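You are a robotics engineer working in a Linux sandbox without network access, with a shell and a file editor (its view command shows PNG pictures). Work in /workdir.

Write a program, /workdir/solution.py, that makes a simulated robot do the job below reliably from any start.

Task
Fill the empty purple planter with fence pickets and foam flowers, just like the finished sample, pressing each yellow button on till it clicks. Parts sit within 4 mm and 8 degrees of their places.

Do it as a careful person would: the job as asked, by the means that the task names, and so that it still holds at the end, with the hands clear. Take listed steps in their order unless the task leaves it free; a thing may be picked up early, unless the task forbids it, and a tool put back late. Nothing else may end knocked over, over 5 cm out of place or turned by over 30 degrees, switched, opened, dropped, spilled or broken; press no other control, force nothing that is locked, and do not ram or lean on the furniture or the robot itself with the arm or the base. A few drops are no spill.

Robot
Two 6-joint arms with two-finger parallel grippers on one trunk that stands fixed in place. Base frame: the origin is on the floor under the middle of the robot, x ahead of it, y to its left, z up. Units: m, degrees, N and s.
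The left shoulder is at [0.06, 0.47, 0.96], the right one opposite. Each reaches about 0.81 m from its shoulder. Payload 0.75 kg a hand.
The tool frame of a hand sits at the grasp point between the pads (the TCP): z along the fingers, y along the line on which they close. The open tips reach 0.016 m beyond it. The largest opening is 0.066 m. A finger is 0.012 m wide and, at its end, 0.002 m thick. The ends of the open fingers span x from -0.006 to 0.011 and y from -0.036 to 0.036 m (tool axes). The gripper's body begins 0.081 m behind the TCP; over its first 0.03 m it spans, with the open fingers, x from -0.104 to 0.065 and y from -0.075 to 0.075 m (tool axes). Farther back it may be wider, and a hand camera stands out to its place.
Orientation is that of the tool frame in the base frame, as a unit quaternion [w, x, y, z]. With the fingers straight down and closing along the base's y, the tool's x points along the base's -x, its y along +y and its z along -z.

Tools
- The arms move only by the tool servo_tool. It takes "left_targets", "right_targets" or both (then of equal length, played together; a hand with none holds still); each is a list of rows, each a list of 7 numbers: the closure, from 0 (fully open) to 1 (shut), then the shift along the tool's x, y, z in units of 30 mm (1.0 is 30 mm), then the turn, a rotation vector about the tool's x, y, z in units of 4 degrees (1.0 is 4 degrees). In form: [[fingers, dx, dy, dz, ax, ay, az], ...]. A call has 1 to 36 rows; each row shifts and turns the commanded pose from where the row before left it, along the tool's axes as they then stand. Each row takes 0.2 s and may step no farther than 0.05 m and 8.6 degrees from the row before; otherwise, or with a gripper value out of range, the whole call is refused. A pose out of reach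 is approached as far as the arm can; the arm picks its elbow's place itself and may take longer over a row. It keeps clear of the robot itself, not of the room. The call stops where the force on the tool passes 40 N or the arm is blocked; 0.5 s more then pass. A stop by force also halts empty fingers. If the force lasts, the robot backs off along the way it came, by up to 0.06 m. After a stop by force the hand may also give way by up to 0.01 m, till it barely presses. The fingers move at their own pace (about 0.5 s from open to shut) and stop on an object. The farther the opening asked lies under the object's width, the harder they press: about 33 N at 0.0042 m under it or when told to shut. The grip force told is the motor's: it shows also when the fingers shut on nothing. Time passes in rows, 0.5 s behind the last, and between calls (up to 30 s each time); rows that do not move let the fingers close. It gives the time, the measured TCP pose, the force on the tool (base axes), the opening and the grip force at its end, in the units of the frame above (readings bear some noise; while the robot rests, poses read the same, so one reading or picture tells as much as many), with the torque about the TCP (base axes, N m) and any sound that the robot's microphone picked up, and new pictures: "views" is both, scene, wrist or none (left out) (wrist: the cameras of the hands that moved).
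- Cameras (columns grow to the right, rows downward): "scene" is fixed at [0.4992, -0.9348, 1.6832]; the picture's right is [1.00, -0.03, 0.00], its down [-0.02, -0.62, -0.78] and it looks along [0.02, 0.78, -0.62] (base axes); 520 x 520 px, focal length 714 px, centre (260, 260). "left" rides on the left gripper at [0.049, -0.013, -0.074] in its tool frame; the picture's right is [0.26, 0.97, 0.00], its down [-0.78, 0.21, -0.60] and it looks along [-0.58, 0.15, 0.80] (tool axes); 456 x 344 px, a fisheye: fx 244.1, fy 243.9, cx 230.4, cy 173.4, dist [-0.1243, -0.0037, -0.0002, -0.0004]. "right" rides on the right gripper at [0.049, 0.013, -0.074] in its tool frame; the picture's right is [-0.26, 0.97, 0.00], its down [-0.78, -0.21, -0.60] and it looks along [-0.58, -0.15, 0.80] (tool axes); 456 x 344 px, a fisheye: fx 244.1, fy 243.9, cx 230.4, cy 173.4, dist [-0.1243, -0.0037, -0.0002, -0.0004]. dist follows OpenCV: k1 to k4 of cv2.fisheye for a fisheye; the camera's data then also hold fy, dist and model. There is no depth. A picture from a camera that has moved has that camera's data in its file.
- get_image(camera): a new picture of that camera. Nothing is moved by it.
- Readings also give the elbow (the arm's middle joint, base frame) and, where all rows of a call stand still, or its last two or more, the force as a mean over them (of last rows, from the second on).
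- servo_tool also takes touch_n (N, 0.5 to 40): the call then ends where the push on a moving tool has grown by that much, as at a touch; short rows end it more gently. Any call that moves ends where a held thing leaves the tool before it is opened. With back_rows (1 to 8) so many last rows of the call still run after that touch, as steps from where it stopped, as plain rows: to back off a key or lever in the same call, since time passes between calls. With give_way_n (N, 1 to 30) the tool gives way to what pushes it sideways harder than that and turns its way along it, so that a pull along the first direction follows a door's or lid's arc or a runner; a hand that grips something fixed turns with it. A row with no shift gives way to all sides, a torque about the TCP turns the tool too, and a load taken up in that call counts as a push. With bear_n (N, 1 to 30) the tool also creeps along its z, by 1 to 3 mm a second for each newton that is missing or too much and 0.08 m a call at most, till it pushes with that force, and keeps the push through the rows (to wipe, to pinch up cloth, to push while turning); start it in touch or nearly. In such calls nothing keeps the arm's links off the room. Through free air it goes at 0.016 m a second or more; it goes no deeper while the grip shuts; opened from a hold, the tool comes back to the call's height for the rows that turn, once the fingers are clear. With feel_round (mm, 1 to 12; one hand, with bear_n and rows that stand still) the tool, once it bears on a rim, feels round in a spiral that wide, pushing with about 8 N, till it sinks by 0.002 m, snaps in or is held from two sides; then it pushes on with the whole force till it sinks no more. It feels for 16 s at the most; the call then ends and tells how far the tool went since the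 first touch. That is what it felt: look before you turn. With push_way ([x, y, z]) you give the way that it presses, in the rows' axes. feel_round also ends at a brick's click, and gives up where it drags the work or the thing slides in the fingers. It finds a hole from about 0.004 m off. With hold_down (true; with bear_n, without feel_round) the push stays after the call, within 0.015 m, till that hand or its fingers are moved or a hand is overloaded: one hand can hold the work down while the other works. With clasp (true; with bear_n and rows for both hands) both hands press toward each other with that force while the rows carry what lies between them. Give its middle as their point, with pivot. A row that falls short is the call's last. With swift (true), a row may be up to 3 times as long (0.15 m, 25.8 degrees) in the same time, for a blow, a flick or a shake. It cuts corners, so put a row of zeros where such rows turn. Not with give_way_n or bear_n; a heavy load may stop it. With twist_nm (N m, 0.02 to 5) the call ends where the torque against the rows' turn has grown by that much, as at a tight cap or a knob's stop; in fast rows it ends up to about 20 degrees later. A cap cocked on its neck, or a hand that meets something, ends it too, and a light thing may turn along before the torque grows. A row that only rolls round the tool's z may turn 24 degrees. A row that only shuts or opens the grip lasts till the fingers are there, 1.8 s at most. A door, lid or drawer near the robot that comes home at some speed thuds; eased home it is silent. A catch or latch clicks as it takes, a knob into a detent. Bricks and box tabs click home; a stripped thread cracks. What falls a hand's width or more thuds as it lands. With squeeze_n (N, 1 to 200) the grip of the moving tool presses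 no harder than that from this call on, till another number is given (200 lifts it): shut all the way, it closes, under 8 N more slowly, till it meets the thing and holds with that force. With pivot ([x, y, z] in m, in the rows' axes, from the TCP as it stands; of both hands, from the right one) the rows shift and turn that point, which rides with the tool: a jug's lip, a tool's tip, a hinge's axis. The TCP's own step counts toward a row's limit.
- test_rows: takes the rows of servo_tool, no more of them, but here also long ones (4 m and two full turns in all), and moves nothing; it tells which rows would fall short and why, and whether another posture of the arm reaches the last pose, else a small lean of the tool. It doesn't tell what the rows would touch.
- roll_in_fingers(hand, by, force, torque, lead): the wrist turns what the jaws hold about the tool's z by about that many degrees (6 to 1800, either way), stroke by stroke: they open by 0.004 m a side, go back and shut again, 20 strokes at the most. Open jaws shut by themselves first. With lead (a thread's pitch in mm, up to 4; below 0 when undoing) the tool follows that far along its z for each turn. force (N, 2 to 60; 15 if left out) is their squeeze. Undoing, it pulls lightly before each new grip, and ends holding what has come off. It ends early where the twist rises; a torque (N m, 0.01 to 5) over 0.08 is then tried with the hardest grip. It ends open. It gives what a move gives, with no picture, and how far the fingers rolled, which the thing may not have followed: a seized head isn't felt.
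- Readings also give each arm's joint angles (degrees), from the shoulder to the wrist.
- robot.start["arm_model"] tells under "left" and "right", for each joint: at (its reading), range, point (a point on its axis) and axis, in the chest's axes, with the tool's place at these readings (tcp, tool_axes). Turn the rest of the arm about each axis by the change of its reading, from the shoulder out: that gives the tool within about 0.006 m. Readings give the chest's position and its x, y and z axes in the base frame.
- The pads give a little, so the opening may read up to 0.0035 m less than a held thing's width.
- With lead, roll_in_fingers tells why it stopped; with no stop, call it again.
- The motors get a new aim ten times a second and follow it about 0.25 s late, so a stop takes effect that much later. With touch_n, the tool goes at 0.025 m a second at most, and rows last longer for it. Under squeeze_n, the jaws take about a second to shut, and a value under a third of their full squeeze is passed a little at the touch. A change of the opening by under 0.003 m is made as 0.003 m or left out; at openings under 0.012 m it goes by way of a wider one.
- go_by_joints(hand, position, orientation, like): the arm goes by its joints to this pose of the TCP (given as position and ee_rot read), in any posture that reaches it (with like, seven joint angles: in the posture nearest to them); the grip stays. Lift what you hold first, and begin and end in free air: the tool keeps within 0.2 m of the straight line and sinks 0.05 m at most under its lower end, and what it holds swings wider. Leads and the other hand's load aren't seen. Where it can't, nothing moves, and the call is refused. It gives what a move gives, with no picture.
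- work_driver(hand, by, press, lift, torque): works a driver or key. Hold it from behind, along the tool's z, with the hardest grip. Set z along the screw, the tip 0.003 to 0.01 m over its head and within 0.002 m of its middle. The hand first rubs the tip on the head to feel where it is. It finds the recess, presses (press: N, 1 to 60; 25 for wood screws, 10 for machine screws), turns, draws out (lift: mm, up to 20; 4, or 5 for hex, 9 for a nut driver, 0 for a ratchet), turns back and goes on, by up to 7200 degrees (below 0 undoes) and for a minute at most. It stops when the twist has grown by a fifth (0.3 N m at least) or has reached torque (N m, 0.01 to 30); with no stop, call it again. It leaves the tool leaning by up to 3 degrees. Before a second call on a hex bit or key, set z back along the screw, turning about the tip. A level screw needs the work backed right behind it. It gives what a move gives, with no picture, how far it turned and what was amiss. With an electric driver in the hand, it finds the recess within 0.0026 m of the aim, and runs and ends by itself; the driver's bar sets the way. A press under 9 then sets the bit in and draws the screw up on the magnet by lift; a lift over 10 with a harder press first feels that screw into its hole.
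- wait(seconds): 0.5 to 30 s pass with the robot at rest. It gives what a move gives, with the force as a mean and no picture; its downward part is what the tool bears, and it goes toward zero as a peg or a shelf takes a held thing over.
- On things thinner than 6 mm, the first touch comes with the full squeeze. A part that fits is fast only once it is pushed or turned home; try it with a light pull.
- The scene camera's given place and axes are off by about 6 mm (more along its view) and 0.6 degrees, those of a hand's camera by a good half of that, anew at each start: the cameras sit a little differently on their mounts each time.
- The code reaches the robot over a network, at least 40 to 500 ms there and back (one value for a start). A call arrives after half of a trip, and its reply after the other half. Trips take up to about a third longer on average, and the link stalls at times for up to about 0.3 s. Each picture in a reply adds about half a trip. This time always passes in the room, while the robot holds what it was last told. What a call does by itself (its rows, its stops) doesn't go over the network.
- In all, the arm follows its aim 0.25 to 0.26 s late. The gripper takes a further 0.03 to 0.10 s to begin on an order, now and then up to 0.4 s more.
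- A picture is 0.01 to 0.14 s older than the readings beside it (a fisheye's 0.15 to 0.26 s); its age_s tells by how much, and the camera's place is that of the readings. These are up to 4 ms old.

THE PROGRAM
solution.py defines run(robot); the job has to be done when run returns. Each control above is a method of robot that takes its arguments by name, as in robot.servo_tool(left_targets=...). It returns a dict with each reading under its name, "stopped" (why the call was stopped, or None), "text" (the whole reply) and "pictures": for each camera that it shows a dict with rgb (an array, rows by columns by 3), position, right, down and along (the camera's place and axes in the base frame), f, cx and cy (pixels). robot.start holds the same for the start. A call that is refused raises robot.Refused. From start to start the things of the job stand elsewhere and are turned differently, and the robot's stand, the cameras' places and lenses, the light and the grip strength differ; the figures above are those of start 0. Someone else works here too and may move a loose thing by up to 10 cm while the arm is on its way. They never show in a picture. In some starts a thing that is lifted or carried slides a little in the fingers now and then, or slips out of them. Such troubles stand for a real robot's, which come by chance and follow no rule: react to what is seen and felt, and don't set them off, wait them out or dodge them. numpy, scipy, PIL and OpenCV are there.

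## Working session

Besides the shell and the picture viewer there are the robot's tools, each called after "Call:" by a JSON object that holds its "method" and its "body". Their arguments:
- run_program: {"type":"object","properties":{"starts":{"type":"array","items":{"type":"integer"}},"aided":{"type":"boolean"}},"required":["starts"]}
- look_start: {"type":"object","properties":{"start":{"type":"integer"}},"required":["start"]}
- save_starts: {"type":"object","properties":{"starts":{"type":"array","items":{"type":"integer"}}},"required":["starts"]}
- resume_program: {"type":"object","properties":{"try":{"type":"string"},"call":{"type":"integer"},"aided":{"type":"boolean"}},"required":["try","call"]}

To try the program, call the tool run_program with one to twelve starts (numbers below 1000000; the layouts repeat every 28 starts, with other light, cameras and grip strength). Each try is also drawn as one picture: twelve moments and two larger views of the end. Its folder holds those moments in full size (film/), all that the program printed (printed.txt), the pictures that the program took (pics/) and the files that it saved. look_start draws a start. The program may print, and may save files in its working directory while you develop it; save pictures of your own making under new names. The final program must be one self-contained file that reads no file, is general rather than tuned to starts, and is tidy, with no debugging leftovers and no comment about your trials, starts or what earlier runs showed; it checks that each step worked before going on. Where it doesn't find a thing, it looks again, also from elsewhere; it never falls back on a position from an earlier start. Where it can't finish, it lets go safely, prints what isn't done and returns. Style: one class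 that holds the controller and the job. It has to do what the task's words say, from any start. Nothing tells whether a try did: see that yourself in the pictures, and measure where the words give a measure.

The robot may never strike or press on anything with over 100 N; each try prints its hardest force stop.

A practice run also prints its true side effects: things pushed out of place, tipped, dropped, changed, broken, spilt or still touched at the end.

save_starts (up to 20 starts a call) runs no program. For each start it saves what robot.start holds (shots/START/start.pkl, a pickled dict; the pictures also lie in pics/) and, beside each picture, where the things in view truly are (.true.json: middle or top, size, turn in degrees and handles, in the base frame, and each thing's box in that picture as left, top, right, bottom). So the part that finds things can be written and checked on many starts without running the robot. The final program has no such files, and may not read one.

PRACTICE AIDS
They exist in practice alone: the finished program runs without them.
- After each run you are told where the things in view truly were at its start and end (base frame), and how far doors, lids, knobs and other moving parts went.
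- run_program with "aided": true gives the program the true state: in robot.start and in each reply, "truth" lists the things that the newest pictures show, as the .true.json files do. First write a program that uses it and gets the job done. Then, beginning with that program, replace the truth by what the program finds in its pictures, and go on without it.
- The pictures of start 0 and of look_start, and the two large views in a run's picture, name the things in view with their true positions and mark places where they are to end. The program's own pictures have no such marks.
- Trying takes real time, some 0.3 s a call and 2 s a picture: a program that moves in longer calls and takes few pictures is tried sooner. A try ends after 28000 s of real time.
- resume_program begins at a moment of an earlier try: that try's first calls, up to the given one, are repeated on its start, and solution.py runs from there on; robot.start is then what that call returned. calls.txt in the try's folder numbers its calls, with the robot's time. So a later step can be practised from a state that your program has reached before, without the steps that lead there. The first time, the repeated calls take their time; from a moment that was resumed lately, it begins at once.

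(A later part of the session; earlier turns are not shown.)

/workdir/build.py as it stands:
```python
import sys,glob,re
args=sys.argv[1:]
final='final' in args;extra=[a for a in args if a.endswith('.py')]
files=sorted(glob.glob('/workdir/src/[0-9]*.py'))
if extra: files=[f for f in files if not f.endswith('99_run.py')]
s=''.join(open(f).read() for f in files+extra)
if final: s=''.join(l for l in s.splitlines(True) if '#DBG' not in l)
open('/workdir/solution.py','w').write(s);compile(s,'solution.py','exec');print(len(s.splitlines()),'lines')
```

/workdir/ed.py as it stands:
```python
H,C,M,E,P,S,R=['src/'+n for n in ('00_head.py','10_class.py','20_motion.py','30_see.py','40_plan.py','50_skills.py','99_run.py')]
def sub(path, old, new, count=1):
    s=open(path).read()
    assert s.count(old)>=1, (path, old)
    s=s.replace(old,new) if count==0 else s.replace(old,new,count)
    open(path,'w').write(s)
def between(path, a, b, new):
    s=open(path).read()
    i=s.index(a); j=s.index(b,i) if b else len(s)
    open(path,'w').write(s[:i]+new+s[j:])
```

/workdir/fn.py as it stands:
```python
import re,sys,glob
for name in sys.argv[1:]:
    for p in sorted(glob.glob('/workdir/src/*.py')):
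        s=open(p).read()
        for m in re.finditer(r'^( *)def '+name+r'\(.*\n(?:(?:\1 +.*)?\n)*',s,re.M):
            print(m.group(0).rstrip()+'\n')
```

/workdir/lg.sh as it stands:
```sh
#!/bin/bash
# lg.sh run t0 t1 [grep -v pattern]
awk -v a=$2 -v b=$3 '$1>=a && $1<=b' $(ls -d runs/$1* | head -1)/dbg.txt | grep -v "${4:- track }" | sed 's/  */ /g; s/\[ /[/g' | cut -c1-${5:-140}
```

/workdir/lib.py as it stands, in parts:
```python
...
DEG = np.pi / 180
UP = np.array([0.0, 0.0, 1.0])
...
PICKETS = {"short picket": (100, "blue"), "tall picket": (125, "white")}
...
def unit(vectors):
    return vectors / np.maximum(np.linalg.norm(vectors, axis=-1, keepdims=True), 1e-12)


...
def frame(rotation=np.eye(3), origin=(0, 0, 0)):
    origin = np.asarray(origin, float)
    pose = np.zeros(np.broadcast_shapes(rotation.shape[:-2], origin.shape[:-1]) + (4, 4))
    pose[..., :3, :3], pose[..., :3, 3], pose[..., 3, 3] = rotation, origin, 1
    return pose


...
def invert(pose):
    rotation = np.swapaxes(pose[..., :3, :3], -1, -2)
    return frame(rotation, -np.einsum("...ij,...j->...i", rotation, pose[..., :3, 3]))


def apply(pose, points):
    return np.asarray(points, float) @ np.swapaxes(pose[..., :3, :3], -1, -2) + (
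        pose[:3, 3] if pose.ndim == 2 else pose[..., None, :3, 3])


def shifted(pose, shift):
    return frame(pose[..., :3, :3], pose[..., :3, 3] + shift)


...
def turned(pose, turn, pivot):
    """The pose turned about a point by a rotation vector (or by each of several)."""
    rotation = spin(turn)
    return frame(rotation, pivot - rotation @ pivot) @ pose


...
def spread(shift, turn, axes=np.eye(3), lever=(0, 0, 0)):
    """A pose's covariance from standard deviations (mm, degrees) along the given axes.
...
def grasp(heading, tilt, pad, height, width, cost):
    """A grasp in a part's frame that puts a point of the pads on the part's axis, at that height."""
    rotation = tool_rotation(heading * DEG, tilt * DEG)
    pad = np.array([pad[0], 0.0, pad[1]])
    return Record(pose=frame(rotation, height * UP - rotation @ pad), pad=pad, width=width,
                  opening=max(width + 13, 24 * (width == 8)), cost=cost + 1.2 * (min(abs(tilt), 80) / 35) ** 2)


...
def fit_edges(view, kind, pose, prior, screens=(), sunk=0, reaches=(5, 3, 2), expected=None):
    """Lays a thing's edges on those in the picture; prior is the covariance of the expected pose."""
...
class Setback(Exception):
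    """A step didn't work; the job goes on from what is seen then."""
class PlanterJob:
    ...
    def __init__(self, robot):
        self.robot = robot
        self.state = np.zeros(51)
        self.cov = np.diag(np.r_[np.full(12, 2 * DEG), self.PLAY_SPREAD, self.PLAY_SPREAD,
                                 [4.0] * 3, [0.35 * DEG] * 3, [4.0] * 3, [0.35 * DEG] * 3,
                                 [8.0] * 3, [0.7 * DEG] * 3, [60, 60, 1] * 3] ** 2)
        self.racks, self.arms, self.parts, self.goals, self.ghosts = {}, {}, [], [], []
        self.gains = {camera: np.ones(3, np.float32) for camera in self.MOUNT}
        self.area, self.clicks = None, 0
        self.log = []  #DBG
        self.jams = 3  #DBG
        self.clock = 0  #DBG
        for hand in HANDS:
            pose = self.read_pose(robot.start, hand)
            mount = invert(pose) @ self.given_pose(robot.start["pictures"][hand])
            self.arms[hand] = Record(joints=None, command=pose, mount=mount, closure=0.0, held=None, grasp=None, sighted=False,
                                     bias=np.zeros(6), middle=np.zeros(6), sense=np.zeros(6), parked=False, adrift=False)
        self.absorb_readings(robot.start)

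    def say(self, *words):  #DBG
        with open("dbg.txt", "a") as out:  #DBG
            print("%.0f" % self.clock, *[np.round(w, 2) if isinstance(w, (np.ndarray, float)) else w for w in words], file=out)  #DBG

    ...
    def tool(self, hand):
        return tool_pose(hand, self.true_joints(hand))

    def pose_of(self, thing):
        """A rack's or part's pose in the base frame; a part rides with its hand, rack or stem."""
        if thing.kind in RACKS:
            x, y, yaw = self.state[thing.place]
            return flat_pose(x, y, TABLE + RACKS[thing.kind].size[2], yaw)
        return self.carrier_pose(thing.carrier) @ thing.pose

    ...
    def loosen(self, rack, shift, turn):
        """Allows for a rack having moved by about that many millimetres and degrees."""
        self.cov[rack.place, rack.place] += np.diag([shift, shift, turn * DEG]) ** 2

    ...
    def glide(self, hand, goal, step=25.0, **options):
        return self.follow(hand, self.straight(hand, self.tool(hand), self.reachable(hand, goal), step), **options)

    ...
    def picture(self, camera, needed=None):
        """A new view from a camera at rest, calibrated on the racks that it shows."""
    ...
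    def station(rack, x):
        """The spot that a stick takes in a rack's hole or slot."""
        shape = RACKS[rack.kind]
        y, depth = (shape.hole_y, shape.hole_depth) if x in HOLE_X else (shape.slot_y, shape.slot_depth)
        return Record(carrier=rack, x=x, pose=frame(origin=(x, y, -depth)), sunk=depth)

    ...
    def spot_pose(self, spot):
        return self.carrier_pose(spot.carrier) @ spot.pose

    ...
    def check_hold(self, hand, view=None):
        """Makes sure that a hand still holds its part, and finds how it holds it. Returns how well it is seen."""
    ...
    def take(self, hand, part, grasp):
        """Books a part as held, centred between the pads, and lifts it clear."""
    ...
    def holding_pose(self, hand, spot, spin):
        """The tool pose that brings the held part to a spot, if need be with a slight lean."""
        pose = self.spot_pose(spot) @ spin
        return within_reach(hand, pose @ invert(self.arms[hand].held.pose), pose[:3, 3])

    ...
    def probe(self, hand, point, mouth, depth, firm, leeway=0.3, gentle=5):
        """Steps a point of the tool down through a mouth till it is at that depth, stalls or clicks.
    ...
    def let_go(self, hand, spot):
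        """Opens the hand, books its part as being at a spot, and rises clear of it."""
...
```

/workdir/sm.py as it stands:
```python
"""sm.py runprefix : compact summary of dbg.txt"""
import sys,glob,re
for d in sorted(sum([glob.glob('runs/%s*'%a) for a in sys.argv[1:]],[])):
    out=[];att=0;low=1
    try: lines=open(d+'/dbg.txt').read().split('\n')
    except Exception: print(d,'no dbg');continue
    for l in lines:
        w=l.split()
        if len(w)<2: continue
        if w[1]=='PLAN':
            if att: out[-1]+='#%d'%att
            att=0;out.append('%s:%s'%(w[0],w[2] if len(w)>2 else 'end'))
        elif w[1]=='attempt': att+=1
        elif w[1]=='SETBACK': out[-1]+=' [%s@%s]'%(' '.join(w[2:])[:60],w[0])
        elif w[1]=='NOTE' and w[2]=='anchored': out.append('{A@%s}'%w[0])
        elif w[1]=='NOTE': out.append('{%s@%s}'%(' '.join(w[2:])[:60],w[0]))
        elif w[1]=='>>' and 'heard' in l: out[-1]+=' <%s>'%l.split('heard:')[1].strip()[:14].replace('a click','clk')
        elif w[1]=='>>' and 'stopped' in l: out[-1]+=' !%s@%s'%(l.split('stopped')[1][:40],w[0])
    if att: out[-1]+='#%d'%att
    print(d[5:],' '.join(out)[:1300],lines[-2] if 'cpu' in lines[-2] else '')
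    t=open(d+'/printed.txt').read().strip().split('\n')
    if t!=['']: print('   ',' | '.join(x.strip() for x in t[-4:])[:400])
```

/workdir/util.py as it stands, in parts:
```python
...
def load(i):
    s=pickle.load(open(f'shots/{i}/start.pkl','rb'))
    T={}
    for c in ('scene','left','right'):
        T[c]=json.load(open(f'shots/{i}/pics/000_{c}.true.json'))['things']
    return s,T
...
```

```bash
cd /workdir && cat > /tmp/e.py <<'E'
from ed import *
between(S,'    def take(self, hand, part, grasp):','    def holding_pose(','''    def take(self, hand, part, grasp):
        """Books a part as held, centred between the pads, and lifts it clear."""
        arm, pose = self.arms[hand], self.pose_of(part)
        hole = self.station(part.carrier, part.x) if part.sunk else None
        touch = apply(grasp.pose, grasp.pad)
        between = apply(invert(self.tool(hand)) @ pose, touch) * (1, 0, 1)
        arm.held, arm.grasp, arm.sighted = part, grasp, False
        part.carrier, part.x, part.sunk = hand, None, 0
        part.pose = frame(grasp.pose[:3, :3].T, between - grasp.pose[:3, :3].T @ touch)
        if hole:
            self.draw_out(hand, hole)
        else:
            self.glide(hand, shifted(self.tool(hand), 26 * UP), step=8, still=1)
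            self.check_hold(hand)

    def draw_out(self, hand, hole):
        """Lifts the held stick out of a hole. If the rack comes along, it is set down again and the stick loosened."""
        part, mouth = self.arms[hand].held, apply(self.spot_pose(hole), hole.sunk * UP)
        for attempt in range(4):
            upright = np.cross(self.pose_of(part)[:3, 2], UP)
            ease = np.linalg.norm(upright) if attempt else min(np.linalg.norm(upright) - 4 * DEG, 4 * DEG)
            if getattr(self, "jams", 0) and part.kind in PICKETS and abs(hole.x) > 60 and not attempt:  #DBG
                self.jams, ease, upright = self.jams - 1, 14 * DEG - np.linalg.norm(upright), -upright  #DBG
            if ease > DEG:  # a stick jams if it leans as far as it can
                self.say("NOTE eased", ease / DEG)  #DBG
                self.glide(hand, turned(self.tool(hand), ease * unit(upright), mouth - hole.sunk / 2 * UP), step=4)
            start, foot = self.tool(hand), part.pose[:3, 3]
            self.glide(hand, shifted(start, (hole.sunk + 4) * unit(self.pose_of(part)[:3, 2] + UP)), step=4)
            self.glide(hand, shifted(self.tool(hand), 26 * UP), step=8, still=1)
            view = self.picture(hand)
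            if not self.hangs_on(view, hole, self.tool(hand)[:3, 3] - start[:3, 3]):
                self.check_hold(hand, view)
                return
            self.say("NOTE hangs on")  #DBG
            self.glide(hand, shifted(start, (hole.sunk + 4) * UP), step=3)
            if self.probe(hand, foot, apply(start, foot) + hole.sunk * UP, hole.sunk - 2, 10, leeway=2) < 5:
                self.glide(hand, shifted(self.tool(hand), 30 * UP), step=8, still=1)  # it has come free
                self.check_hold(hand)
                return
        self.let_go(hand, hole)
        raise Setback("the %s jams in the %s" % (part.kind, hole.carrier.name))

    def hangs_on(self, view, hole, lift):
        """Whether the rack seems to have come up with a stick that was lifted from a hole."""
        rack, mouth = hole.carrier, apply(self.spot_pose(hole), hole.sunk * UP) + lift
        if view.tracked[rack.name] is not None:
            return not view.tracked[rack.name]
        raised, screens = shifted(self.pose_of(rack), lift), self.screens(view)
        for sag in np.arange(4) * 5 * DEG:
            start = turned(raised, sag * unit(np.cross(UP, raised[:3, 3] - mouth)), mouth)
            prior = spread(2.5, 4, lever=start[:3, 3] - mouth)
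            fit = fit_edges(view, rack.kind, start, prior, screens, reaches=(7, 5, 3, 2))
            drop = mouth[2] - apply(fit.pose @ hole.pose, hole.sunk * UP)[2]
            self.say("  hangs", fit.share, fit.count, drop)  #DBG
            if fit.count >= 40 and fit.share > 0.45 and drop < 15:
                return True
        return False

''')
E
PYTHONPATH=.:$PYTHONPATH python3 /tmp/e.py; python3 build.py; python3 fn.py adopt learn | cut -c1-160
```

```text
2301 lines
    def adopt(self, view, rack, fit):
        """Takes a fit for a rack, wherever that was believed to be."""
        state, cov = self.state.copy(), self.cov.copy()
        self.state[rack.place] = *fit.pose[:2, 3], yaw_of(fit.pose)
        self.cov[rack.place] = self.cov[:, rack.place] = 0
        self.loosen(rack, 60, 30)
        if self.learn(view, rack, fit, fit.prior):
            return True
        self.state, self.cov = state, cov
        self.place_camera(view)
        return False

    def learn(self, view, rack, fit, prior):
        """An iterated Kalman update by a fitted pose; False if that contradicts what is known."""
        seen, axes, before = invert(view.pose) @ fit.pose, view.pose[:3, :3], self.state.copy()
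        noise = np.linalg.inv(fit.information + np.linalg.inv(prior) / 4) + spread(0.15, 0.08)
        distance = np.linalg.norm(seen[:3, 3])
        noise[:3, :3] += np.outer(axes @ seen[:3, 3], axes @ seen[:3, 3]) * (0.0015 + 6e-6 * distance) ** 2
        for _ in range(4):
            pose, jacobian = self.sensitivity(view, rack)
            surprise = twist_between(pose, view.pose @ seen) + jacobian @ (self.state - before)
            inverse = np.linalg.inv(jacobian @ self.cov @ jacobian.T + noise)
            gain = self.cov @ jacobian.T @ inverse
            self.state = before + gain @ surprise
            self.place_camera(view)
        fit.chi, fit.surprise = surprise @ inverse @ surprise, surprise  #DBG
        if surprise @ inverse @ surprise > 45:
            self.state = before
            self.place_camera(view)
            return False
        self.cov -= gain @ jacobian @ self.cov
        self.cov = (self.cov + self.cov.T) / 2
        return True
```

Call:
{"method": "run_program", "body": {"starts": [218,250], "aided": true}}

```text
start 218: the program ran to its end; ended at 1159 s after 906 calls; force stops 1, the hardest at 40 N; side effects: none; picture: runs/037_start218/film.png
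truly, at the start (base frame, m): doll planter middle [0.457, 0.086, 0.778], turned -73.0 degrees; short fence picket middle [0.457, -0.146, 0.816], turned -91.0 degrees; tall fence picket middle [0.456, -0.191, 0.828], turned -91.0 degrees; tall fence picket middle [0.459, -0.056, 0.828], turned -91.0 degrees; short fence picket middle [0.459, -0.101, 0.816], turned -91.0 degrees; medium flower stem middle [0.419, -0.122, 0.81], turned -91.0 degrees; foam blossom middle [0.346, 0.106, 0.764], turned 109.0 degrees; tall flower stem middle [0.418, -0.177, 0.823], turned -91.0 degrees; foam blossom middle [0.259, 0.056, 0.764], turned 121.0 degrees; short flower stem middle [0.42, -0.067, 0.799], turned -91.0 degrees; foam blossom middle [0.304, 0.215, 0.764], turned 143.0 degrees; flower button middle [0.321, 0.045, 0.766], turned 120.0 degrees; flower button middle [0.287, -0.051, 0.766], turned -122.0 degrees; flower button middle [0.511, -0.063, 0.766], turned -164.0 degrees; stick holder middle [0.441, -0.123, 0.771], turned -91.0 degrees; sample planter middle [0.363, 0.409, 0.829], turned -81.0 degrees
truly, at the end (base frame, m): doll planter middle [0.457, 0.086, 0.778], turned -73.0 degrees; short fence picket middle [0.461, 0.157, 0.822], turned -72.0 degrees; tall fence picket middle [0.488, 0.072, 0.834], turned 107.0 degrees; tall fence picket middle [0.473, 0.114, 0.834], turned -73.0 degrees; short fence picket middle [0.5, 0.028, 0.822], turned -73.0 degrees; foam blossom middle [0.43, 0.135, 0.856], turned 166.0 degrees; foam blossom middle [0.445, 0.082, 0.881], turned -73.0 degrees; short flower stem middle [0.461, 0.03, 0.808], turned -59.0 degrees; foam blossom middle [0.461, 0.03, 0.834], turned -73.0 degrees; flower button middle [0.429, 0.135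, 0.866], turned 135.0 degrees; flower button middle [0.445, 0.082, 0.891], turned -138.0 degrees; flower button middle [0.461, 0.03, 0.844], turned -97.0 degrees; sample planter middle [0.363, 0.409, 0.829], turned -81.0 degrees; foam strip middle [0.583, 0.52, 0.761], turned -95.0 degrees; foam strip middle [0.579, 0.465, 0.761], turned -91.0 degrees; foam strip middle [0.575, 0.41, 0.761], turned -87.0 degrees
truly, parts that move: glue gun trigger slides from 0 (shut) to 10 (open) mm: -0 at the start, -0 to -0 on the way, -0 at the end; punch lever turns from 0 (shut) to 20 (open) degrees: -0 at the start, -0 to -0 on the way, -0 at the end; punch ram slides from 0 (shut) to 22 (open) mm: 22 at the start, 22 to 22 on the way, 22 at the end; punch catch drawer slides from 0 (shut) to 62 (open) mm: 0 at the start, 0 to 0 on the way, 0 at the end; glue gun switch slides from 0 (shut) to 9 (open) mm: 0 at the start, 0 to 0 on the way, 0 at the end; right desk drawer slides from 0 (shut) to 320 (open) mm: 0 at the start, 0 to 0 on the way, 0 at the end

start 250: the program ran to its end; ended at 1069 s after 811 calls; force stops 0; side effects: none; picture: runs/037_start250/film.png
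truly, at the start (base frame, m): doll planter middle [0.482, 0.004, 0.778], turned -91.0 degrees; short fence picket middle [0.486, -0.253, 0.816], turned -90.0 degrees; tall fence picket middle [0.485, -0.298, 0.828], turned -90.0 degrees; tall fence picket middle [0.485, -0.163, 0.828], turned -90.0 degrees; short fence picket middle [0.486, -0.208, 0.816], turned -90.0 degrees; medium flower stem middle [0.447, -0.231, 0.81], turned -90.0 degrees; foam blossom middle [0.397, -0.082, 0.764], turned -179.0 degrees; tall flower stem middle [0.447, -0.286, 0.823], turned -90.0 degrees; foam blossom middle [0.379, 0.067, 0.764], turned -36.0 degrees; short flower stem middle [0.447, -0.176, 0.799], turned -90.0 degrees; foam blossom middle [0.286, 0.027, 0.764], turned 2.0 degrees; flower button middle [0.364, -0.025, 0.766], turned 113.0 degrees; flower button middle [0.438, 0.138, 0.766], turned 6.0 degrees; flower button middle [0.309, -0.07, 0.766], turned 81.0 degrees; punch lever middle [0.617, 0.135, 0.847], turned to -0.0 degrees (shut 0.0, open 20.0); punch ram middle [0.59, 0.135, 0.794], slid to 0.022 (shut 0.0, open 0.022)
truly, at the end (base frame, m): doll planter middle [0.482, 0.004, 0.778], turned -91.0 degrees; short fence picket middle [0.504, -0.064, 0.822], turned -91.0 degrees; tall fence picket middle [0.505, -0.019, 0.834], turned -92.0 degrees; tall fence picket middle [0.506, 0.026, 0.834], turned -91.0 degrees; short fence picket middle [0.506, 0.071, 0.822], turned -91.0 degrees; medium flower stem middle [0.471, 0.059, 0.819], turned -18.0 degrees; foam blossom middle [0.471, 0.058, 0.856], turned -152.0 degrees; tall flower stem middle [0.47, 0.004, 0.832], turned -115.0 degrees; foam blossom middle [0.469, 0.004, 0.881], turned -91.0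 degrees; short flower stem middle [0.468, -0.051, 0.808], turned -93.0 degrees; foam blossom middle [0.468, -0.05, 0.834], turned -91.0 degrees; flower button middle [0.471, 0.059, 0.866], turned 157.0 degrees; flower button middle [0.47, 0.004, 0.891], turned -42.0 degrees; flower button middle [0.484, 0.019, 0.804], turned 112.0 degrees; sample planter middle [0.436, 0.318, 0.829], turned -68.0 degrees; foam strip middle [0.583, 0.42, 0.761], turned -95.0 degrees
truly, parts that move: punch lever turns from 0 (shut) to 20 (open) degrees: -0 at the start, -0 to -0 on the way, -0 at the end; punch ram slides from 0 (shut) to 22 (open) mm: 22 at the start, 22 to 22 on the way, 22 at the end; glue gun trigger slides from 0 (shut) to 10 (open) mm: -0 at the start, -0 to -0 on the way, -0 at the end; punch catch drawer slides from 0 (shut) to 62 (open) mm: 0 at the start, 0 to 0 on the way, 0 at the end; glue gun switch slides from 0 (shut) to 9 (open) mm: 0 at the start, 0 to 0 on the way, 0 at the end
Not done: the button at +55 mm along the planter.
```

```bash
cd /workdir && python3 sm.py 037 | grep -v "Not done" | sed 's/=[0-9]*//g; s/ <snap>//g' | cut -c1-1200; for s in 218 250; do grep -n "eased\|hangs on\|SETBACK\|LOST\|thud\|force" runs/037_start$s/dbg.txt | grep -v probe| head -40 | cut -c1-190; done
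```

```text
037_start218 65:tpi-22:L42/20 {eased 10.03@102}#1 131:spi+67:R31/20#2 214:tpi+22:R10/20>h-67 {eased 6.24@228} {hangs on@233}#1 268:tpi+22:R48/20 {eased 13.64@287} {hangs on@292} {eased 13.59@301} {hangs on@306} {hangs on@318} {hangs on@329} [the tall picket jams in the holder@343] 343:tpi+22:R42/20 [the tall picket is not where it should be@361] 380:spi-67:R10/20>h-67 {eased 4.0@404}#2 451:spi-67:L42/20 {eased 1.43@478}#1 510:tpi+22:L48/20 [the tall picket has moved@521] 521:tpi+22:L48/20 ! in row 7 (left hand): the force on the @533 [the arm was stopped: stopped in row 7 (left hand): the force@533] 533:tpi+22:R64/20#3 638:mst-55:L36/4#1 696:sst+55:R25/4#2 760:rbl+55:L18/42#1 818:pbl-55:L0/42#1 860:tst+0:R42/8#1 918:obl+0:L36/42#1 976:bbu-55:L0/17#1 1025:bbu+0:L0/17#1 1069:bbu+55:R18/17#2 1136:end 1159 cpu 89.0
037_start250 65:tpi-22:R42/20 {eased 11.36@93}#1 128:spi-67:R0/20>h-67 {eased 4.0@147}#1 175:spi-67:R42/20>p+22 {eased 8.05@192}#1 228:spi-67:L56/20#1 301:tpi+22:R25/20 {eased 10.9@324} {hangs on@329} {eased 13.98@339}#2 387:spi+67:R0/20>h-67 {eased 4.0@403}#1 429:spi+67:R42/20#1 474:mst-55:R31/4#1 513:pbl-55:L25/42#1 566:sst+55:R10/4#1 622:rbl+55:R10/42#1 668:bbu-55:L10/17#1 718:bbu+55:R10/17 ! in row 11 (right hand): the held thing @797 [the button is not where it should be@797]#2 908:tst+0:R25/4#1 960:obl+0:L31/42#1 1008:bbu+0:L25/17#1 1054:end 1069 cpu 81.65
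73:102 NOTE eased 10.03
195:228 NOTE eased 6.24
198:233 NOTE hangs on
250:287 NOTE eased 13.64
253:292 NOTE hangs on
263:301 NOTE eased 13.59
265:306 NOTE hangs on
274:318 NOTE hangs on
283:329 NOTE hangs on
291:343 SETBACK the tall picket jams in the holder
307:361 LOST tall picket
308:361 SETBACK the tall picket is not where it should be
412:404 NOTE eased 4.0
485:478 NOTE eased 1.43
527:521 SETBACK the tall picket has moved
535:533    >> stopped in row 7 (left hand): the force on the tool passed its limit at 40 N (the readings are from after the stop); the commanded pose is now the measured one
536:533 SETBACK the arm was stopped: stopped in row 7 (left hand): the force on the tool passed its limit at 40 N (the readings are from after the stop); the commanded pose is now the measur
66:93 NOTE eased 11.36
121:147 NOTE eased 4.0
166:192 NOTE eased 8.05
268:324 NOTE eased 10.9
271:329 NOTE hangs on
282:339 NOTE eased 13.98
350:403 NOTE eased 4.0
729:797 LOST button
730:797 SETBACK the button is not where it should be
```

```bash
cd /workdir && cat > tr.py <<'E'
"""tr.py run t0 t1 words : truth of matching things at pictures, readings at moves"""
from dev import *
run=sorted(glob.glob('runs/%s*'%sys.argv[1]))[0];t0,t1=float(sys.argv[2]),float(sys.argv[3]);W=sys.argv[4].split(',')
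L=pickle.load(open(run+'/log.pkl','rb'))
for n,o in enumerate(L):
    if not t0<=o['t']<=t1: continue
    h=o['hand']
    if 'view_pose' in o: print(n,'%.0f'%o['t'],'PIC',*[(t['name'].split()[0][:2]+t['name'].split()[-1][:2],[int(round(c*1e3)) for c in t['centre']],t.get('yaw'),t.get('tilt')) for t in o.get('truth',[]) if any(w in t['name'] for w in W)])
    elif len(sys.argv)<6: print(n,'%.0f'%o['t'],np.round(np.array(o[h+'_position'])*1e3,1),np.round(o[h+'_force']),o[h+'_opening'],(o['stopped'] or '')[:60])
E
python3 tr.py 037_start218 283 362 "tall fence,holder" | cut -c1-200 | head -75; python3 show.py 037_start218 283 362 c=4 o=1 n=12
```

```text
207 284 [463.7 -61.9 843.5] [-1.  1.  4.] 0.033 
208 285 [465.3 -62.2 844.4] [-10. -13.   3.] 0.033 
209 286 [464.7 -61.1 845. ] [-4. -6.  4.] 0.033 
210 287 [464.1 -61.  845.1] [-2. -7.  3.] 0.0189 
211 289 [470.2 -45.9 845.5] [-10. -19.   1.] 0.0189 
212 290 [470.2 -44.6 857.4] [  0.  -2. -11.] 0.0189 
213 292 [468.8 -44.5 878.2] [  1.   1. -10.] 0.0189 
214 292 PIC ('tapi', [468, -46, 862], -88.0, 12) ('tapi', [473, 114, 834], -73.0, 0) ('stho', [449, -124, 796], -87.0, 7)
215 294 [469.7 -45.4 867. ] [-2. -2.  3.] 0.0189 
216 294 [471.  -45.4 865. ] [-12. -21.  -1.] 0.0189 
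217 295 [471.9 -45.1 863.4] [-13. -20.   0.] 0.0189 
218 296 [469.5 -44.7 861.8] [5. 9. 0.] 0.0189 
219 297 [471.4 -45.4 860.6] [3. 7. 2.] 0.0189 
220 298 [470.8 -46.  859.3] [3. 6. 4.] 0.0189 
221 298 [470.6 -46.3 858.5] [-1. -2.  4.] 0.0189 
222 299 [470.5 -45.9 857.8] [-5. -8.  6.] 0.0189 
223 300 [469.9 -44.4 856.9] [5. 9. 8.] 0.0189 
224 301 [469.6 -43.1 856.1] [10. 18.  9.] 0.0189 
225 302 [465.7 -60.6 861.4] [ 9. 18. -6.] 0.0189 
226 304 [466.1 -61.2 882.7] [-2. -2. -9.] 0.0189 
227 306 [466.5 -62.1 910.1] [-1. -2. -9.] 0.0189 
228 306 PIC ('tapi', [467, -60, 894], -87.0, 4) ('tapi', [473, 114, 834], -73.0, 0) ('stho', [453, -126, 771], -87.0, 0)
229 309 [464.6 -59.1 882.7] [2. 4. 6.] 0.0189 
230 309 [467.3 -60.8 880.3] [1. 4. 5.] 0.0189 
231 310 [464.8 -60.4 878.4] [ -6. -13.   2.] 0.0189 
232 311 [464.7 -60.6 876.1] [-1. -3.  4.] 0.0189 
233 312 [465.  -60.3 872.6] [-2. -3.  4.] 0.0189 
234 313 [466.  -61.  870.2] [-6. -8.  5.] 0.0189 
235 314 [465.2 -60.1 867. ] [-1. -3.  4.] 0.0189 
236 314 [464.9 -60.  862.4] [-6. -8.  4.] 0.0189 
237 316 [465.2 -60.5 881.9] [ 0. -3. -9.] 0.0189 
238 318 [465.4 -60.8 908.1] [ -0.  -2. -10.] 0.0189 
239 318 PIC ('tapi', [466, -59, 892], -87.0, 3) ('tapi', [473, 114, 834], -73.0, 0) ('stho', [453, -126, 771], -87.0, 0)
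240 320 [463.8 -59.6 882.8] [3. 4. 6.] 0.0189 
241 321 [465.3 -60.6 878.9] [-3. -3.  4.] 0.0189 
242 322 [464.5 -59.7 877.7] [-1. -2.  4.] 0.0189 
243 323 [464.  -59.5 876.2] [-0. -2.  5.] 0.0189 
244 324 [465.7 -60.8 873. ] [-6. -6.  4.] 0.0189 
245 324 [464.6 -60.1 869.4] [-5. -8.  4.] 0.0189 
246 325 [463.7 -58.8 865.9] [-4. -7.  4.] 0.0189 
247 326 [465.6 -60.4 861.8] [-10. -14.   4.] 0.0189 
248 328 [467.2 -61.9 881.8] [-1. -1. -9.] 0.0189 
249 329 [467.3 -62.7 908.3] [-1. -2. -9.] 0.0189 
250 329 PIC ('tapi', [468, -61, 893], -87.0, 3) ('tapi', [473, 114, 834], -73.0, 0) ('stho', [453, -126, 771], -87.0, 0)
251 332 [466.9 -61.2 882.3] [2. 4. 5.] 0.0189 
252 333 [466.4 -61.3 878.5] [-2. -1.  4.] 0.0189 
253 334 [465.6 -60.2 877. ] [-0.  0.  4.] 0.0189 
254 334 [466.  -60.9 873.9] [ -8. -10.   2.] 0.0189 
255 335 [466.5 -60.9 870.6] [-4. -7.  4.] 0.0189 
256 336 [464.8 -59.1 867.9] [-2. -3.  5.] 0.0189 
257 337 [466.7 -60.3 865.9] [-6. -7.  4.] 0.0189 
258 338 [466.5 -60.6 862.2] [ -9. -11.   4.] 0.0189 
259 339 [466.9 -60.5 862.5] [ 4.  8. -1.] 0.0189 
260 341 [466.9 -60.5 862.6] [-1. -2. -0.] 0.033 
261 343 [468.2 -60.2 929.7] [-1.  1. -9.] 0.033 
262 346 [468.4 -60.2 932.5] [ 2.  6. -6.] 0.033 
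263 348 [417.8 -63.5 939.6] [ 9. 15. -3.] 0.033 
264 348 PIC ('tapi', [409, -36, 784], -107.0, 90) ('tapi', [473, 114, 834], -73.0, 0) ('stho', [453, -126, 771], -87.0, 0)
265 350 [464.8 -60.7 929.9] [2. 4. 6.] 0.033 
266 350 PIC ('tapi', [409, -36, 784], -107.0, 90) ('tapi', [473, 114, 834], -73.0, 0) ('stho', [453, -126, 771], -87.0, 0)
267 351 [464.7 -59.2 928.7] [3. 4. 5.] 0.033 
268 354 [462.8 -58.2 857.6] [2. 4. 5.] 0.033 
269 354 PIC ('tapi', [409, -36, 784], -107.0, 90) ('tapi', [473, 114, 834], -73.0, 0) ('stho', [453, -126, 771], -87.0, 0)
270 355 [467.6 -61.4 851.7] [-10. -15.   3.] 0.033 
271 356 [466.3 -58.7 852.8] [ -9. -15.   2.] 0.033 
272 358 [466.3 -58.3 853.1] [ -9. -15.   2.] 0.0 
273 360 [465.2 -57.9 871. ] [ -1.  -3. -10.] 0.0 
274 361 [464.9 -58.8 897.2] [ 1. -0. -9.] 0.0 
275 361 PIC ('tapi', [409, -36, 784], -107.0, 90) ('tapi', [473, 114, 834], -73.0, 0) ('stho', [453, -126, 771], -87.0, 0)
8
```

View /workdir/v/a.png

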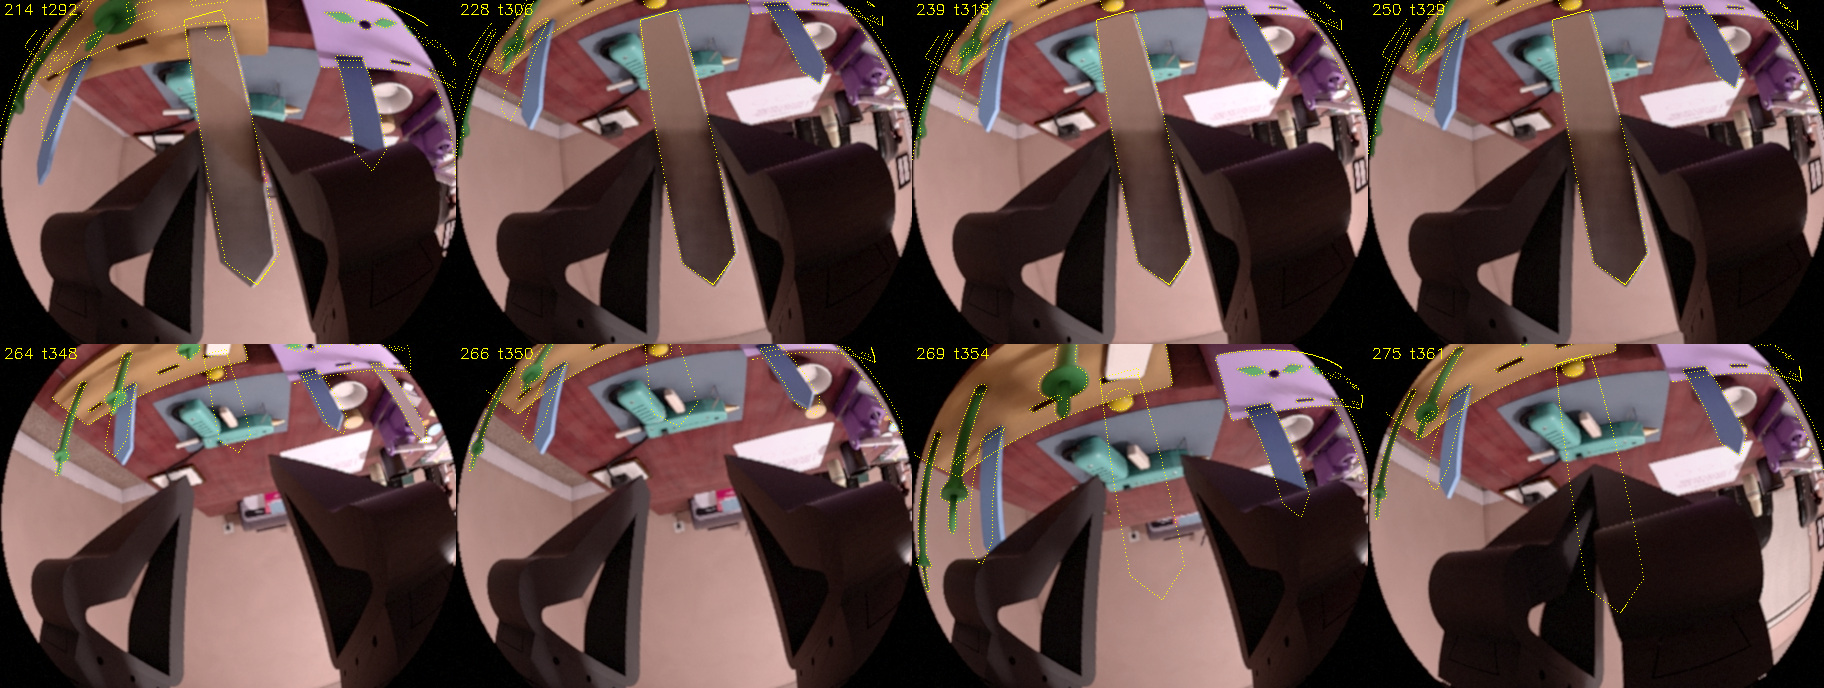

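```bash
cd /workdir && cat > /tmp/e.py <<'E'
from ed import *
between(S,'    def draw_out(self, hand, hole):','    def holding_pose(','''    def draw_out(self, hand, hole):
        """Lifts the held stick out of a hole. If the rack comes along, it is set down again and the stick loosened."""
        part, rack = self.arms[hand].held, hole.carrier
        for attempt in range(4):
            pose = self.pose_of(part)
            upright = np.cross(pose[:3, 2], UP)
            ease = np.linalg.norm(upright) if attempt else min(np.linalg.norm(upright) - 4 * DEG, 4 * DEG)
            if getattr(self, "jams", 0) and part.kind in PICKETS and abs(hole.x) > 60 and not attempt:  #DBG
                self.jams, ease, upright = self.jams - 1, 14 * DEG - np.linalg.norm(upright), -upright  #DBG
            if ease > DEG:  # a stick jams if it leans as far as it can
                self.say("NOTE eased", ease / DEG)  #DBG
                self.glide(hand, turned(self.tool(hand), ease * unit(upright), apply(pose, hole.sunk / 2 * UP)), step=4)
            start = self.tool(hand)
            self.glide(hand, shifted(start, (hole.sunk + 4) * unit(self.pose_of(part)[:3, 2] + UP)), step=4)
            self.glide(hand, shifted(self.tool(hand), 26 * UP), step=8, still=1)
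            view = self.picture(hand)
            found = view.tracked[rack.name]
            if found or not (found is False and attempt == 0 or self.hangs_on(view, part, hole)):
                break
            self.say("NOTE hangs on")  #DBG
            self.glide(hand, shifted(start, (hole.sunk + 4) * UP), step=3)
            foot = part.pose[:3, 3]
            self.probe(hand, foot, apply(start, foot) + hole.sunk * UP, hole.sunk - 2, 10, leeway=2)
            self.loosen(rack, 6, 3)
        else:
            self.let_go(hand, hole)
            raise Setback("the %s jams in the %s" % (part.kind, rack.name))
        self.check_hold(hand, view)

    def hangs_on(self, view, part, hole):
        """Whether a view shows the rack still hanging, by that hole, on a lifted stick."""
        pose, screens = self.pose_of(part), self.screens(view)
        raised = shifted(self.pose_of(hole.carrier), pose[:3, 3] - self.spot_pose(hole)[:3, 3])
        mouth = apply(pose, hole.sunk * UP)
        for sag in np.arange(4) * 5 * DEG:
            start = turned(raised, sag * unit(np.cross(UP, raised[:3, 3] - mouth)), mouth)
            prior = spread(2.5, 4, lever=start[:3, 3] - mouth)
            fit = fit_edges(view, hole.carrier.kind, start, prior, screens, reaches=(7, 5, 3, 2))
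            drop = mouth[2] - apply(fit.pose @ hole.pose, hole.sunk * UP)[2]
            self.say("  hangs", fit.share, fit.count, drop)  #DBG
            if fit.count >= 40 and fit.share > 0.5 and drop < 15:
                return True
        return False

''')
sub(C,'        self.jams = 3  #DBG\n','')
E
PYTHONPATH=.:$PYTHONPATH python3 /tmp/e.py; ./lg.sh 037_start250 718 910 | cut -c1-170 | head -130
```

```text
718 locate 559 button *0.85/39/0.0 0.85/39/0.0 [0.97 -0.18 0.06 -0.38 -0.83 1.25]
718 PLAN bbu+55:R10/17=10 tst+0:R25/4=11 obl+0:L31/42=12 bbu+0:L25/17=11
732 locate 563 button *1.00/18/0.0 1.00/18/0.0 [2.78 1.12 -0.1 -0.01 -0.03 -2.42]
735 locate 565 button *1.00/39/0.0 1.00/39/0.0 [-1.11 -1.17 1.45 -0.04 -0.06 0.26]
739 locate 570 button *0.96/46/0.0 0.96/46/0.0 [0.35 -0.3 -0.57 0.02 -0.01 6.86]
745 at grasp 0.61
746 opening 14.8
748 locate 580 button held *0.96/27/0.0 1.00/27/0.0 1.00/27/0.0 [0.29 0.69 0.44 0. 0. -0. ]
748 spin 7 0.1
752 locate 582 button held 0.74/27/0.0 *0.86/28/0.0 0.82/28/0.0 [-0.52 0.19 -0.45 0. -0. 0. ]
752 spin 7 0.1
752 spin 7 0.1
755 locate 584 button held *0.79/28/0.0 0.82/28/0.0 0.86/28/0.0 [0.06 0.02 0.04 0. -0. 0. ]
755 locate 584 red blossom *0.91/68/0.0 0.67/69/0.0 [-0.07 0.11 -0.33 -1.09 0.84 -0.28]
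755 pin 0.6 20 [1.11 0.08 0.04] [-0.81 -0.54 -1.05]
758 locate 586 button held 0.31/29/0.0 *0.83/29/0.0 0.83/29/0.0 [-0.83 -0. -0.71 0. 0. 0. ]
760 locate 589 button held *0.79/29/0.0 0.83/29/0.0 0.83/29/0.0 [0.01 0. 0.01 0. -0. 0. ]
760 attempt 0 0.76
762 probe [-0.05 1.29 4.71] off 0.90 step 2.0 force 0.1 [-9.4 -8.4 2.3]
762 probe [0.81 0.68 3.05] off 0.48 step 2.0 force 0.3 [-9.9 -10.3 1.6]
763 probe [1.26 -1.4 3.21] off 2.02 step 0.0 force 0.3 [-12.4 -13.9 -2.5]
764 probe [0.92 0.07 2.39] off 0.67 step 0.0 force 0.3 [7. 8.5 3.8]
765 probe [-0.07 0.93 2.15] off 0.72 step 0.0 force 0.3 [4.8 4.5 1.6]
766 probe [-0.23 0.49 2.06] off 0.53 step 0.0 force 0.3 [-7.1 -5.8 -0.3]
766 probe [0.31 -0.21 2.12] off 0.51 step 0.0 force 0.3 [-7.5 -6.7 -1.3]
767 probe [0.31 -0.31 2.26] off 0.62 step 0.0 force 0.3 [1.4 0.7 0.4]
768 probe [0.2 -0.32 2.15] off 0.62 step 0.0 force 0.3 [5.5 3.1 2.4]
769 probe [0.12 -0.3 2.15] off 0.62 step 0.0 force 0.3 [-6.9 -7.2 0.9]
770 probe [0.77 0.37 2.92] off 0.39 step 0.0 force 0.3 [-13.7 -16.8 -1.1]
771 probe [0.71 1.34 3.04] off 0.95 step 2.0 force 2.2 [1.4 0.2 2.9]
771 probe [-0.08 0.47 1.85] off 0.38 step 2.0 force 0.7 [14.8 16.4 7. ]
772 probe [0.27 0.83 1.91] off 0.55 step 2.0 force 2.6 [14.2 16.3 8.4]
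773 probe [0.91 0.32 1.89] off 0.66 step 2.0 force 4.3 [12.3 15. 8.8]
773 contact [0.92 0.32 1.9 ]
775 locate 606 button held *0.76/29/0.0 0.79/29/0.0 0.80/30/0.0 [0.05 0.01 0.03 0. -0. -0. ]
778 locate 608 button held *0.83/29/0.0 0.90/30/0.0 0.90/30/0.0 [0.01 0. 0.01 0. 0. 0. ]
778 locate 608 red blossom *0.89/65/0.0 0.77/66/0.0 [0.15 -0.15 -0.14 -0.74 -0.27 0.02]
778 pin 0.65 20 [0.98 0.13 0.04] [-1. -0.12 -1.19]
781 locate 610 button held *0.83/29/0.0 0.83/30/0.0 0.90/30/0.0 [-0.05 -0.01 -0.04 -0. 0. 0. ]
783 locate 613 button held *0.79/29/0.0 0.76/29/0.0 0.79/29/0.0 [0. 0. 0. -0. 0. 0.]
783 attempt 1 0.63
784 probe [0.48 0.62 3.44] off 0.14 step 2.0 force 0.7 [-13.4 -14.9 0.2]
785 probe [1.27 1.67 2.34] off 1.62 step 2.0 force 0.8 [-14.5 -16.6 1. ]
786 probe [0.84 1.45 2.41] off 1.21 step 0.0 force 0.8 [3. 1.9 1.1]
787 probe [0.09 0.48 2.06] off 0.26 step 0.0 force 0.8 [12.6 14. 2.7]
788 probe [-2.05 -1.85 2.12] off 3.11 step 2.0 force 2.7 [16.7 17.6 3.6]
788 probe [-0.12 0.29 2.41] off 0.43 step 2.0 force 4.7 [-1.2 -0.9 3.8]
788 contact [-0.12 0.29 2.41]
790 locate 621 button held *0.83/29/0.0 0.80/30/0.0 0.80/30/0.0 [0.01 0. 0.01 0. 0. 0. ]
793 locate 623 button held *0.83/29/0.0 0.87/30/0.0 0.87/30/0.0 [0.04 0.01 0.02 0. -0. -0. ]
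793 locate 623 red blossom *0.88/69/0.0 0.79/72/0.0 [-0.21 0.14 0.13 0.55 -1.43 0.1 ]
793 pin 0.7 20 [1.08 0.05 0.04] [-1.4 -0.08 -1.06]
797 >> stopped in row 11 (right hand): the held thing left the tool; the commanded pose is now the measured one
797 LOST button
797 SETBACK the button is not where it should be
814 propped button [483.52 19.46 804. ] [482.89 18.06 803.62] [0.89 0.38 0.24]
814 propped button [408.52 94.46 867. ] [405.19 99.49 866.85] [0.44 0.63 0.64]
814 propped button [492.52 -25.54 855. ] [495.31 -25.18 854.14] [0.67 0.72 0.17]
814 locate 635 button 0.05/19/0.0 0.05/19/0.0 [1. -1.08 0.68 0.51 0.41 -0.65]
814 locate 635 button 0.05/19/0.0 0.05/19/0.0 [1.48 -0.25 0.77 0.13 0.72 0.03]
814 locate 635 button 0.00/22/0.0 0.00/22/0.0 [0. 0. 0. 0. 0. 0.]
814 locate 635 button 0.00/19/0.0 0.00/19/0.0 [0. 0. 0. 0. 0. 0.]
814 locate 635 button 0.00/20/0.0 0.00/20/0.0 [0. 0. 0. 0. 0. 0.]
814 search button [465.54 -52.88 844. ] 0 0.34
814 locate 635 button *1.00/9/1.0 1.00/9/1.0 [2.21 1.91 -0.07 0.04 -0.24 0.82]
814 locate 635 button *1.00/15/1.0 1.00/12/1.0 [-2.48 -1.57 -0.39 -0.16 0.62 -0.17]
814 locate 635 button *1.00/16/1.0 1.00/16/1.0 [-0.55 -0.24 0.05 -0.6 1.22 -0.24]
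814 locate 635 button *0.93/14/1.0 0.93/14/1.0 [0.67 0.39 0.17 -0.19 0.71 -0.41]
814 locate 635 button *0.90/10/1.0 0.90/10/1.0 [-0.58 0.28 0.03 0.08 0.54 -1.2 ]
814 search button [482.26 18.73 803.11] 42.8 73.22
814 locate 635 button 0.67/9/0.0 *0.56/9/0.7 [1.97 4.52 0.36 -0.12 -0.15 0.21]
814 locate 635 button 0.00/0/0.0 0.00/0/0.0 [0. 0. 0. 0. 0. 0.]
814 locate 635 button 0.00/0/0.0 0.00/0/0.0 [0. 0. 0. 0. 0. 0.]
814 locate 635 button 0.00/12/0.0 0.00/12/0.0 [0. 0. 0. 0. 0. 0.]
814 locate 635 button 0.00/12/0.0 0.00/12/0.0 [0. 0. 0. 0. 0. 0.]
814 search button [407.14 104.04 867.2 ] 2.3 167.11
814 locate 635 button 0.00/0/0.0 0.00/0/0.0 [0. 0. 0. 0. 0. 0.]
814 locate 635 button 0.00/0/0.0 0.00/0/0.0 [0. 0. 0. 0. 0. 0.]
814 locate 635 button 0.00/0/0.0 0.00/0/0.0 [0. 0. 0. 0. 0. 0.]
814 locate 635 button 0.00/6/0.0 0.00/6/0.0 [0. 0. 0. 0. 0. 0.]
814 locate 635 button *0.70/10/0.6 0.70/10/0.6 [0. 0.04 0.02 -0.28 0.2 -0.12]
814 search button [495.33 -25.14 854.12] 4.0 69.54
814 FOUND button [482.26 18.73 803.11] 78.93 None 23.95
822 fingers right 1.00 [-0. 0. -0.3] 1.00 [-0. 0. -0.3] 1.00 [-0. 0. -0.3]
825 fingers right 1.00 [0. -0. -0.3] 0.98 [0. -0. -0.3] 0.68 [0. -0. -0.4]
828 fingers right 0.96 [-0. 0.1 -0.2] 0.95 [-0. 0.1 -0.2] 0.98 [-0. 0.1 -0.2]
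838 fingers left 0.96 [-0. 0. 0.2] 1.00 [-0. 0. 0.2] 0.93 [2.3 -2. -6.4]
842 fingers left 0.96 [0.1 0.1 0.2] 0.87 [0. 0.1 0.2] 0.89 [2.4 -2.1 -6.6]
845 fingers left 0.98 [0.1 0. -0.1] 0.98 [0.1 0. -0.1] 0.93 [2.3 -2. -6.6]
847 fingers left 1.00 [0.1 0.1 0.1] 0.96 [0.1 0.1 0. ] 0.82 [-0. 0.2 0.3]
850 table button 442.0 138.0 0.3752832
850 locate 653 button 0.00/0/0.0 0.00/0/0.0 [0. 0. 0. 0. 0. 0.]
850 locate 653 button *0.50/8/0.0 0.00/0/0.0 [-5.64 -3.46 -0.12 0.01 -0. 4.09]
850 locate 653 button 0.00/0/0.0 0.00/0/0.0 [0. 0. 0. 0. 0. 0.]
850 locate 653 button *1.00/8/0.0 1.00/8/0.0 [-0.64 1.58 -0.01 0. -0. 0.5 ]
850 locate 653 button *1.00/7/0.0 1.00/7/0.0 [0.06 0.02 -0.01 -0. -0. 0.6 ]
850 locate 653 button 0.00/0/0.0 0.00/0/0.0 [0. 0. 0. 0. 0. 0.]
850 locate 653 button 0.00/0/0.0 0.00/0/0.0 [0. 0. 0. 0. 0. 0.]
850 locate 653 button 0.00/0/0.0 0.00/0/0.0 [0. 0. 0. 0. 0. 0.]
850 search button [435.72 136.12 765.87] 7.2 191.0
850 locate 653 button 0.00/17/0.0 0.00/17/0.0 [0. 0. 0. 0. 0. 0.]
850 locate 653 button 0.00/0/0.0 0.00/0/0.0 [0. 0. 0. 0. 0. 0.]
850 locate 653 button 0.00/19/0.0 0.00/19/0.0 [0. 0. 0. 0. 0. 0.]
850 locate 653 button 0.07/14/0.0 0.07/14/0.0 [0.33 -1.28 0.92 0.46 -0.02 -0.51]
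850 locate 653 button 0.00/0/0.0 0.00/0/0.0 [0. 0. 0. 0. 0. 0.]
850 locate 653 button 0.00/0/0.0 0.00/0/0.0 [0. 0. 0. 0. 0. 0.]
850 locate 653 button 0.00/0/0.0 0.00/0/0.0 [0. 0. 0. 0. 0. 0.]
850 locate 653 button 0.00/10/0.0 0.00/10/0.0 [0. 0. 0. 0. 0. 0.]
850 search button [465.57 -53.01 844. ] 0 0.47
870 propped button [483.52 19.46 804. ] [483.23 18.32 803.58] [0.72 0.58 0.38]
870 propped button [405.52 94.46 852. ] [405.52 94.46 852. ] [0.49 0.71 0.5 ]
870 propped button [495.52 -25.54 861. ] [500.45 -23.16 861.26] [1. -0.03 0.02]
870 locate 664 button 0.10/20/0.0 0.10/20/0.0 [1.47 -1.05 0.89 0.48 0.7 0.28]
870 locate 664 button 0.06/16/0.0 0.00/16/0.0 [1.46 -0.74 0.55 0.25 0.53 0.54]
870 locate 664 button 0.00/23/0.0 0.00/23/0.0 [0. 0. 0. 0. 0. 0.]
870 locate 664 button 0.00/19/0.0 0.00/19/0.0 [0. 0. 0. 0. 0. 0.]
870 locate 664 button 0.00/20/0.0 0.00/20/0.0 [0. 0. 0. 0. 0. 0.]
870 search button [465.55 -53.05 844. ] 0 0.51
870 locate 664 button 0.00/0/0.0 0.00/0/0.0 [0. 0. 0. 0. 0. 0.]
870 locate 664 button *1.00/14/1.0 1.00/14/1.0 [-1.65 -0.69 -0.43 -0.14 0.4 -0.21]
870 locate 664 button *0.75/16/0.8 0.75/16/0.8 [1.42 0.69 -0.28 0.57 -0.66 0.14]
870 locate 664 button *1.00/14/1.0 1.00/14/1.0 [-0.78 0.05 -0.08 -0.23 0.51 -0.17]
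870 locate 664 button 0.00/0/0.0 0.00/0/0.0 [0. 0. 0. 0. 0. 0.]
870 search button [482.24 18.34 802.78] 26.8 72.83
870 locate 664 button 0.39/18/0.2 0.39/18/0.2 [1.75 -0.55 -0.11 -0.12 0.26 -0.26]
870 locate 664 button 0.00/0/0.0 0.00/0/0.0 [0. 0. 0. 0. 0. 0.]
870 locate 664 button 0.00/0/0.0 0.00/0/0.0 [0. 0. 0. 0. 0. 0.]
870 locate 664 button 0.00/12/0.0 0.00/12/0.0 [0. 0. 0. 0. 0. 0.]
870 locate 664 button 0.00/12/0.0 0.00/12/0.0 [0. 0. 0. 0. 0. 0.]
870 search button [405.52 94.46 852. ] 0 158.77
```

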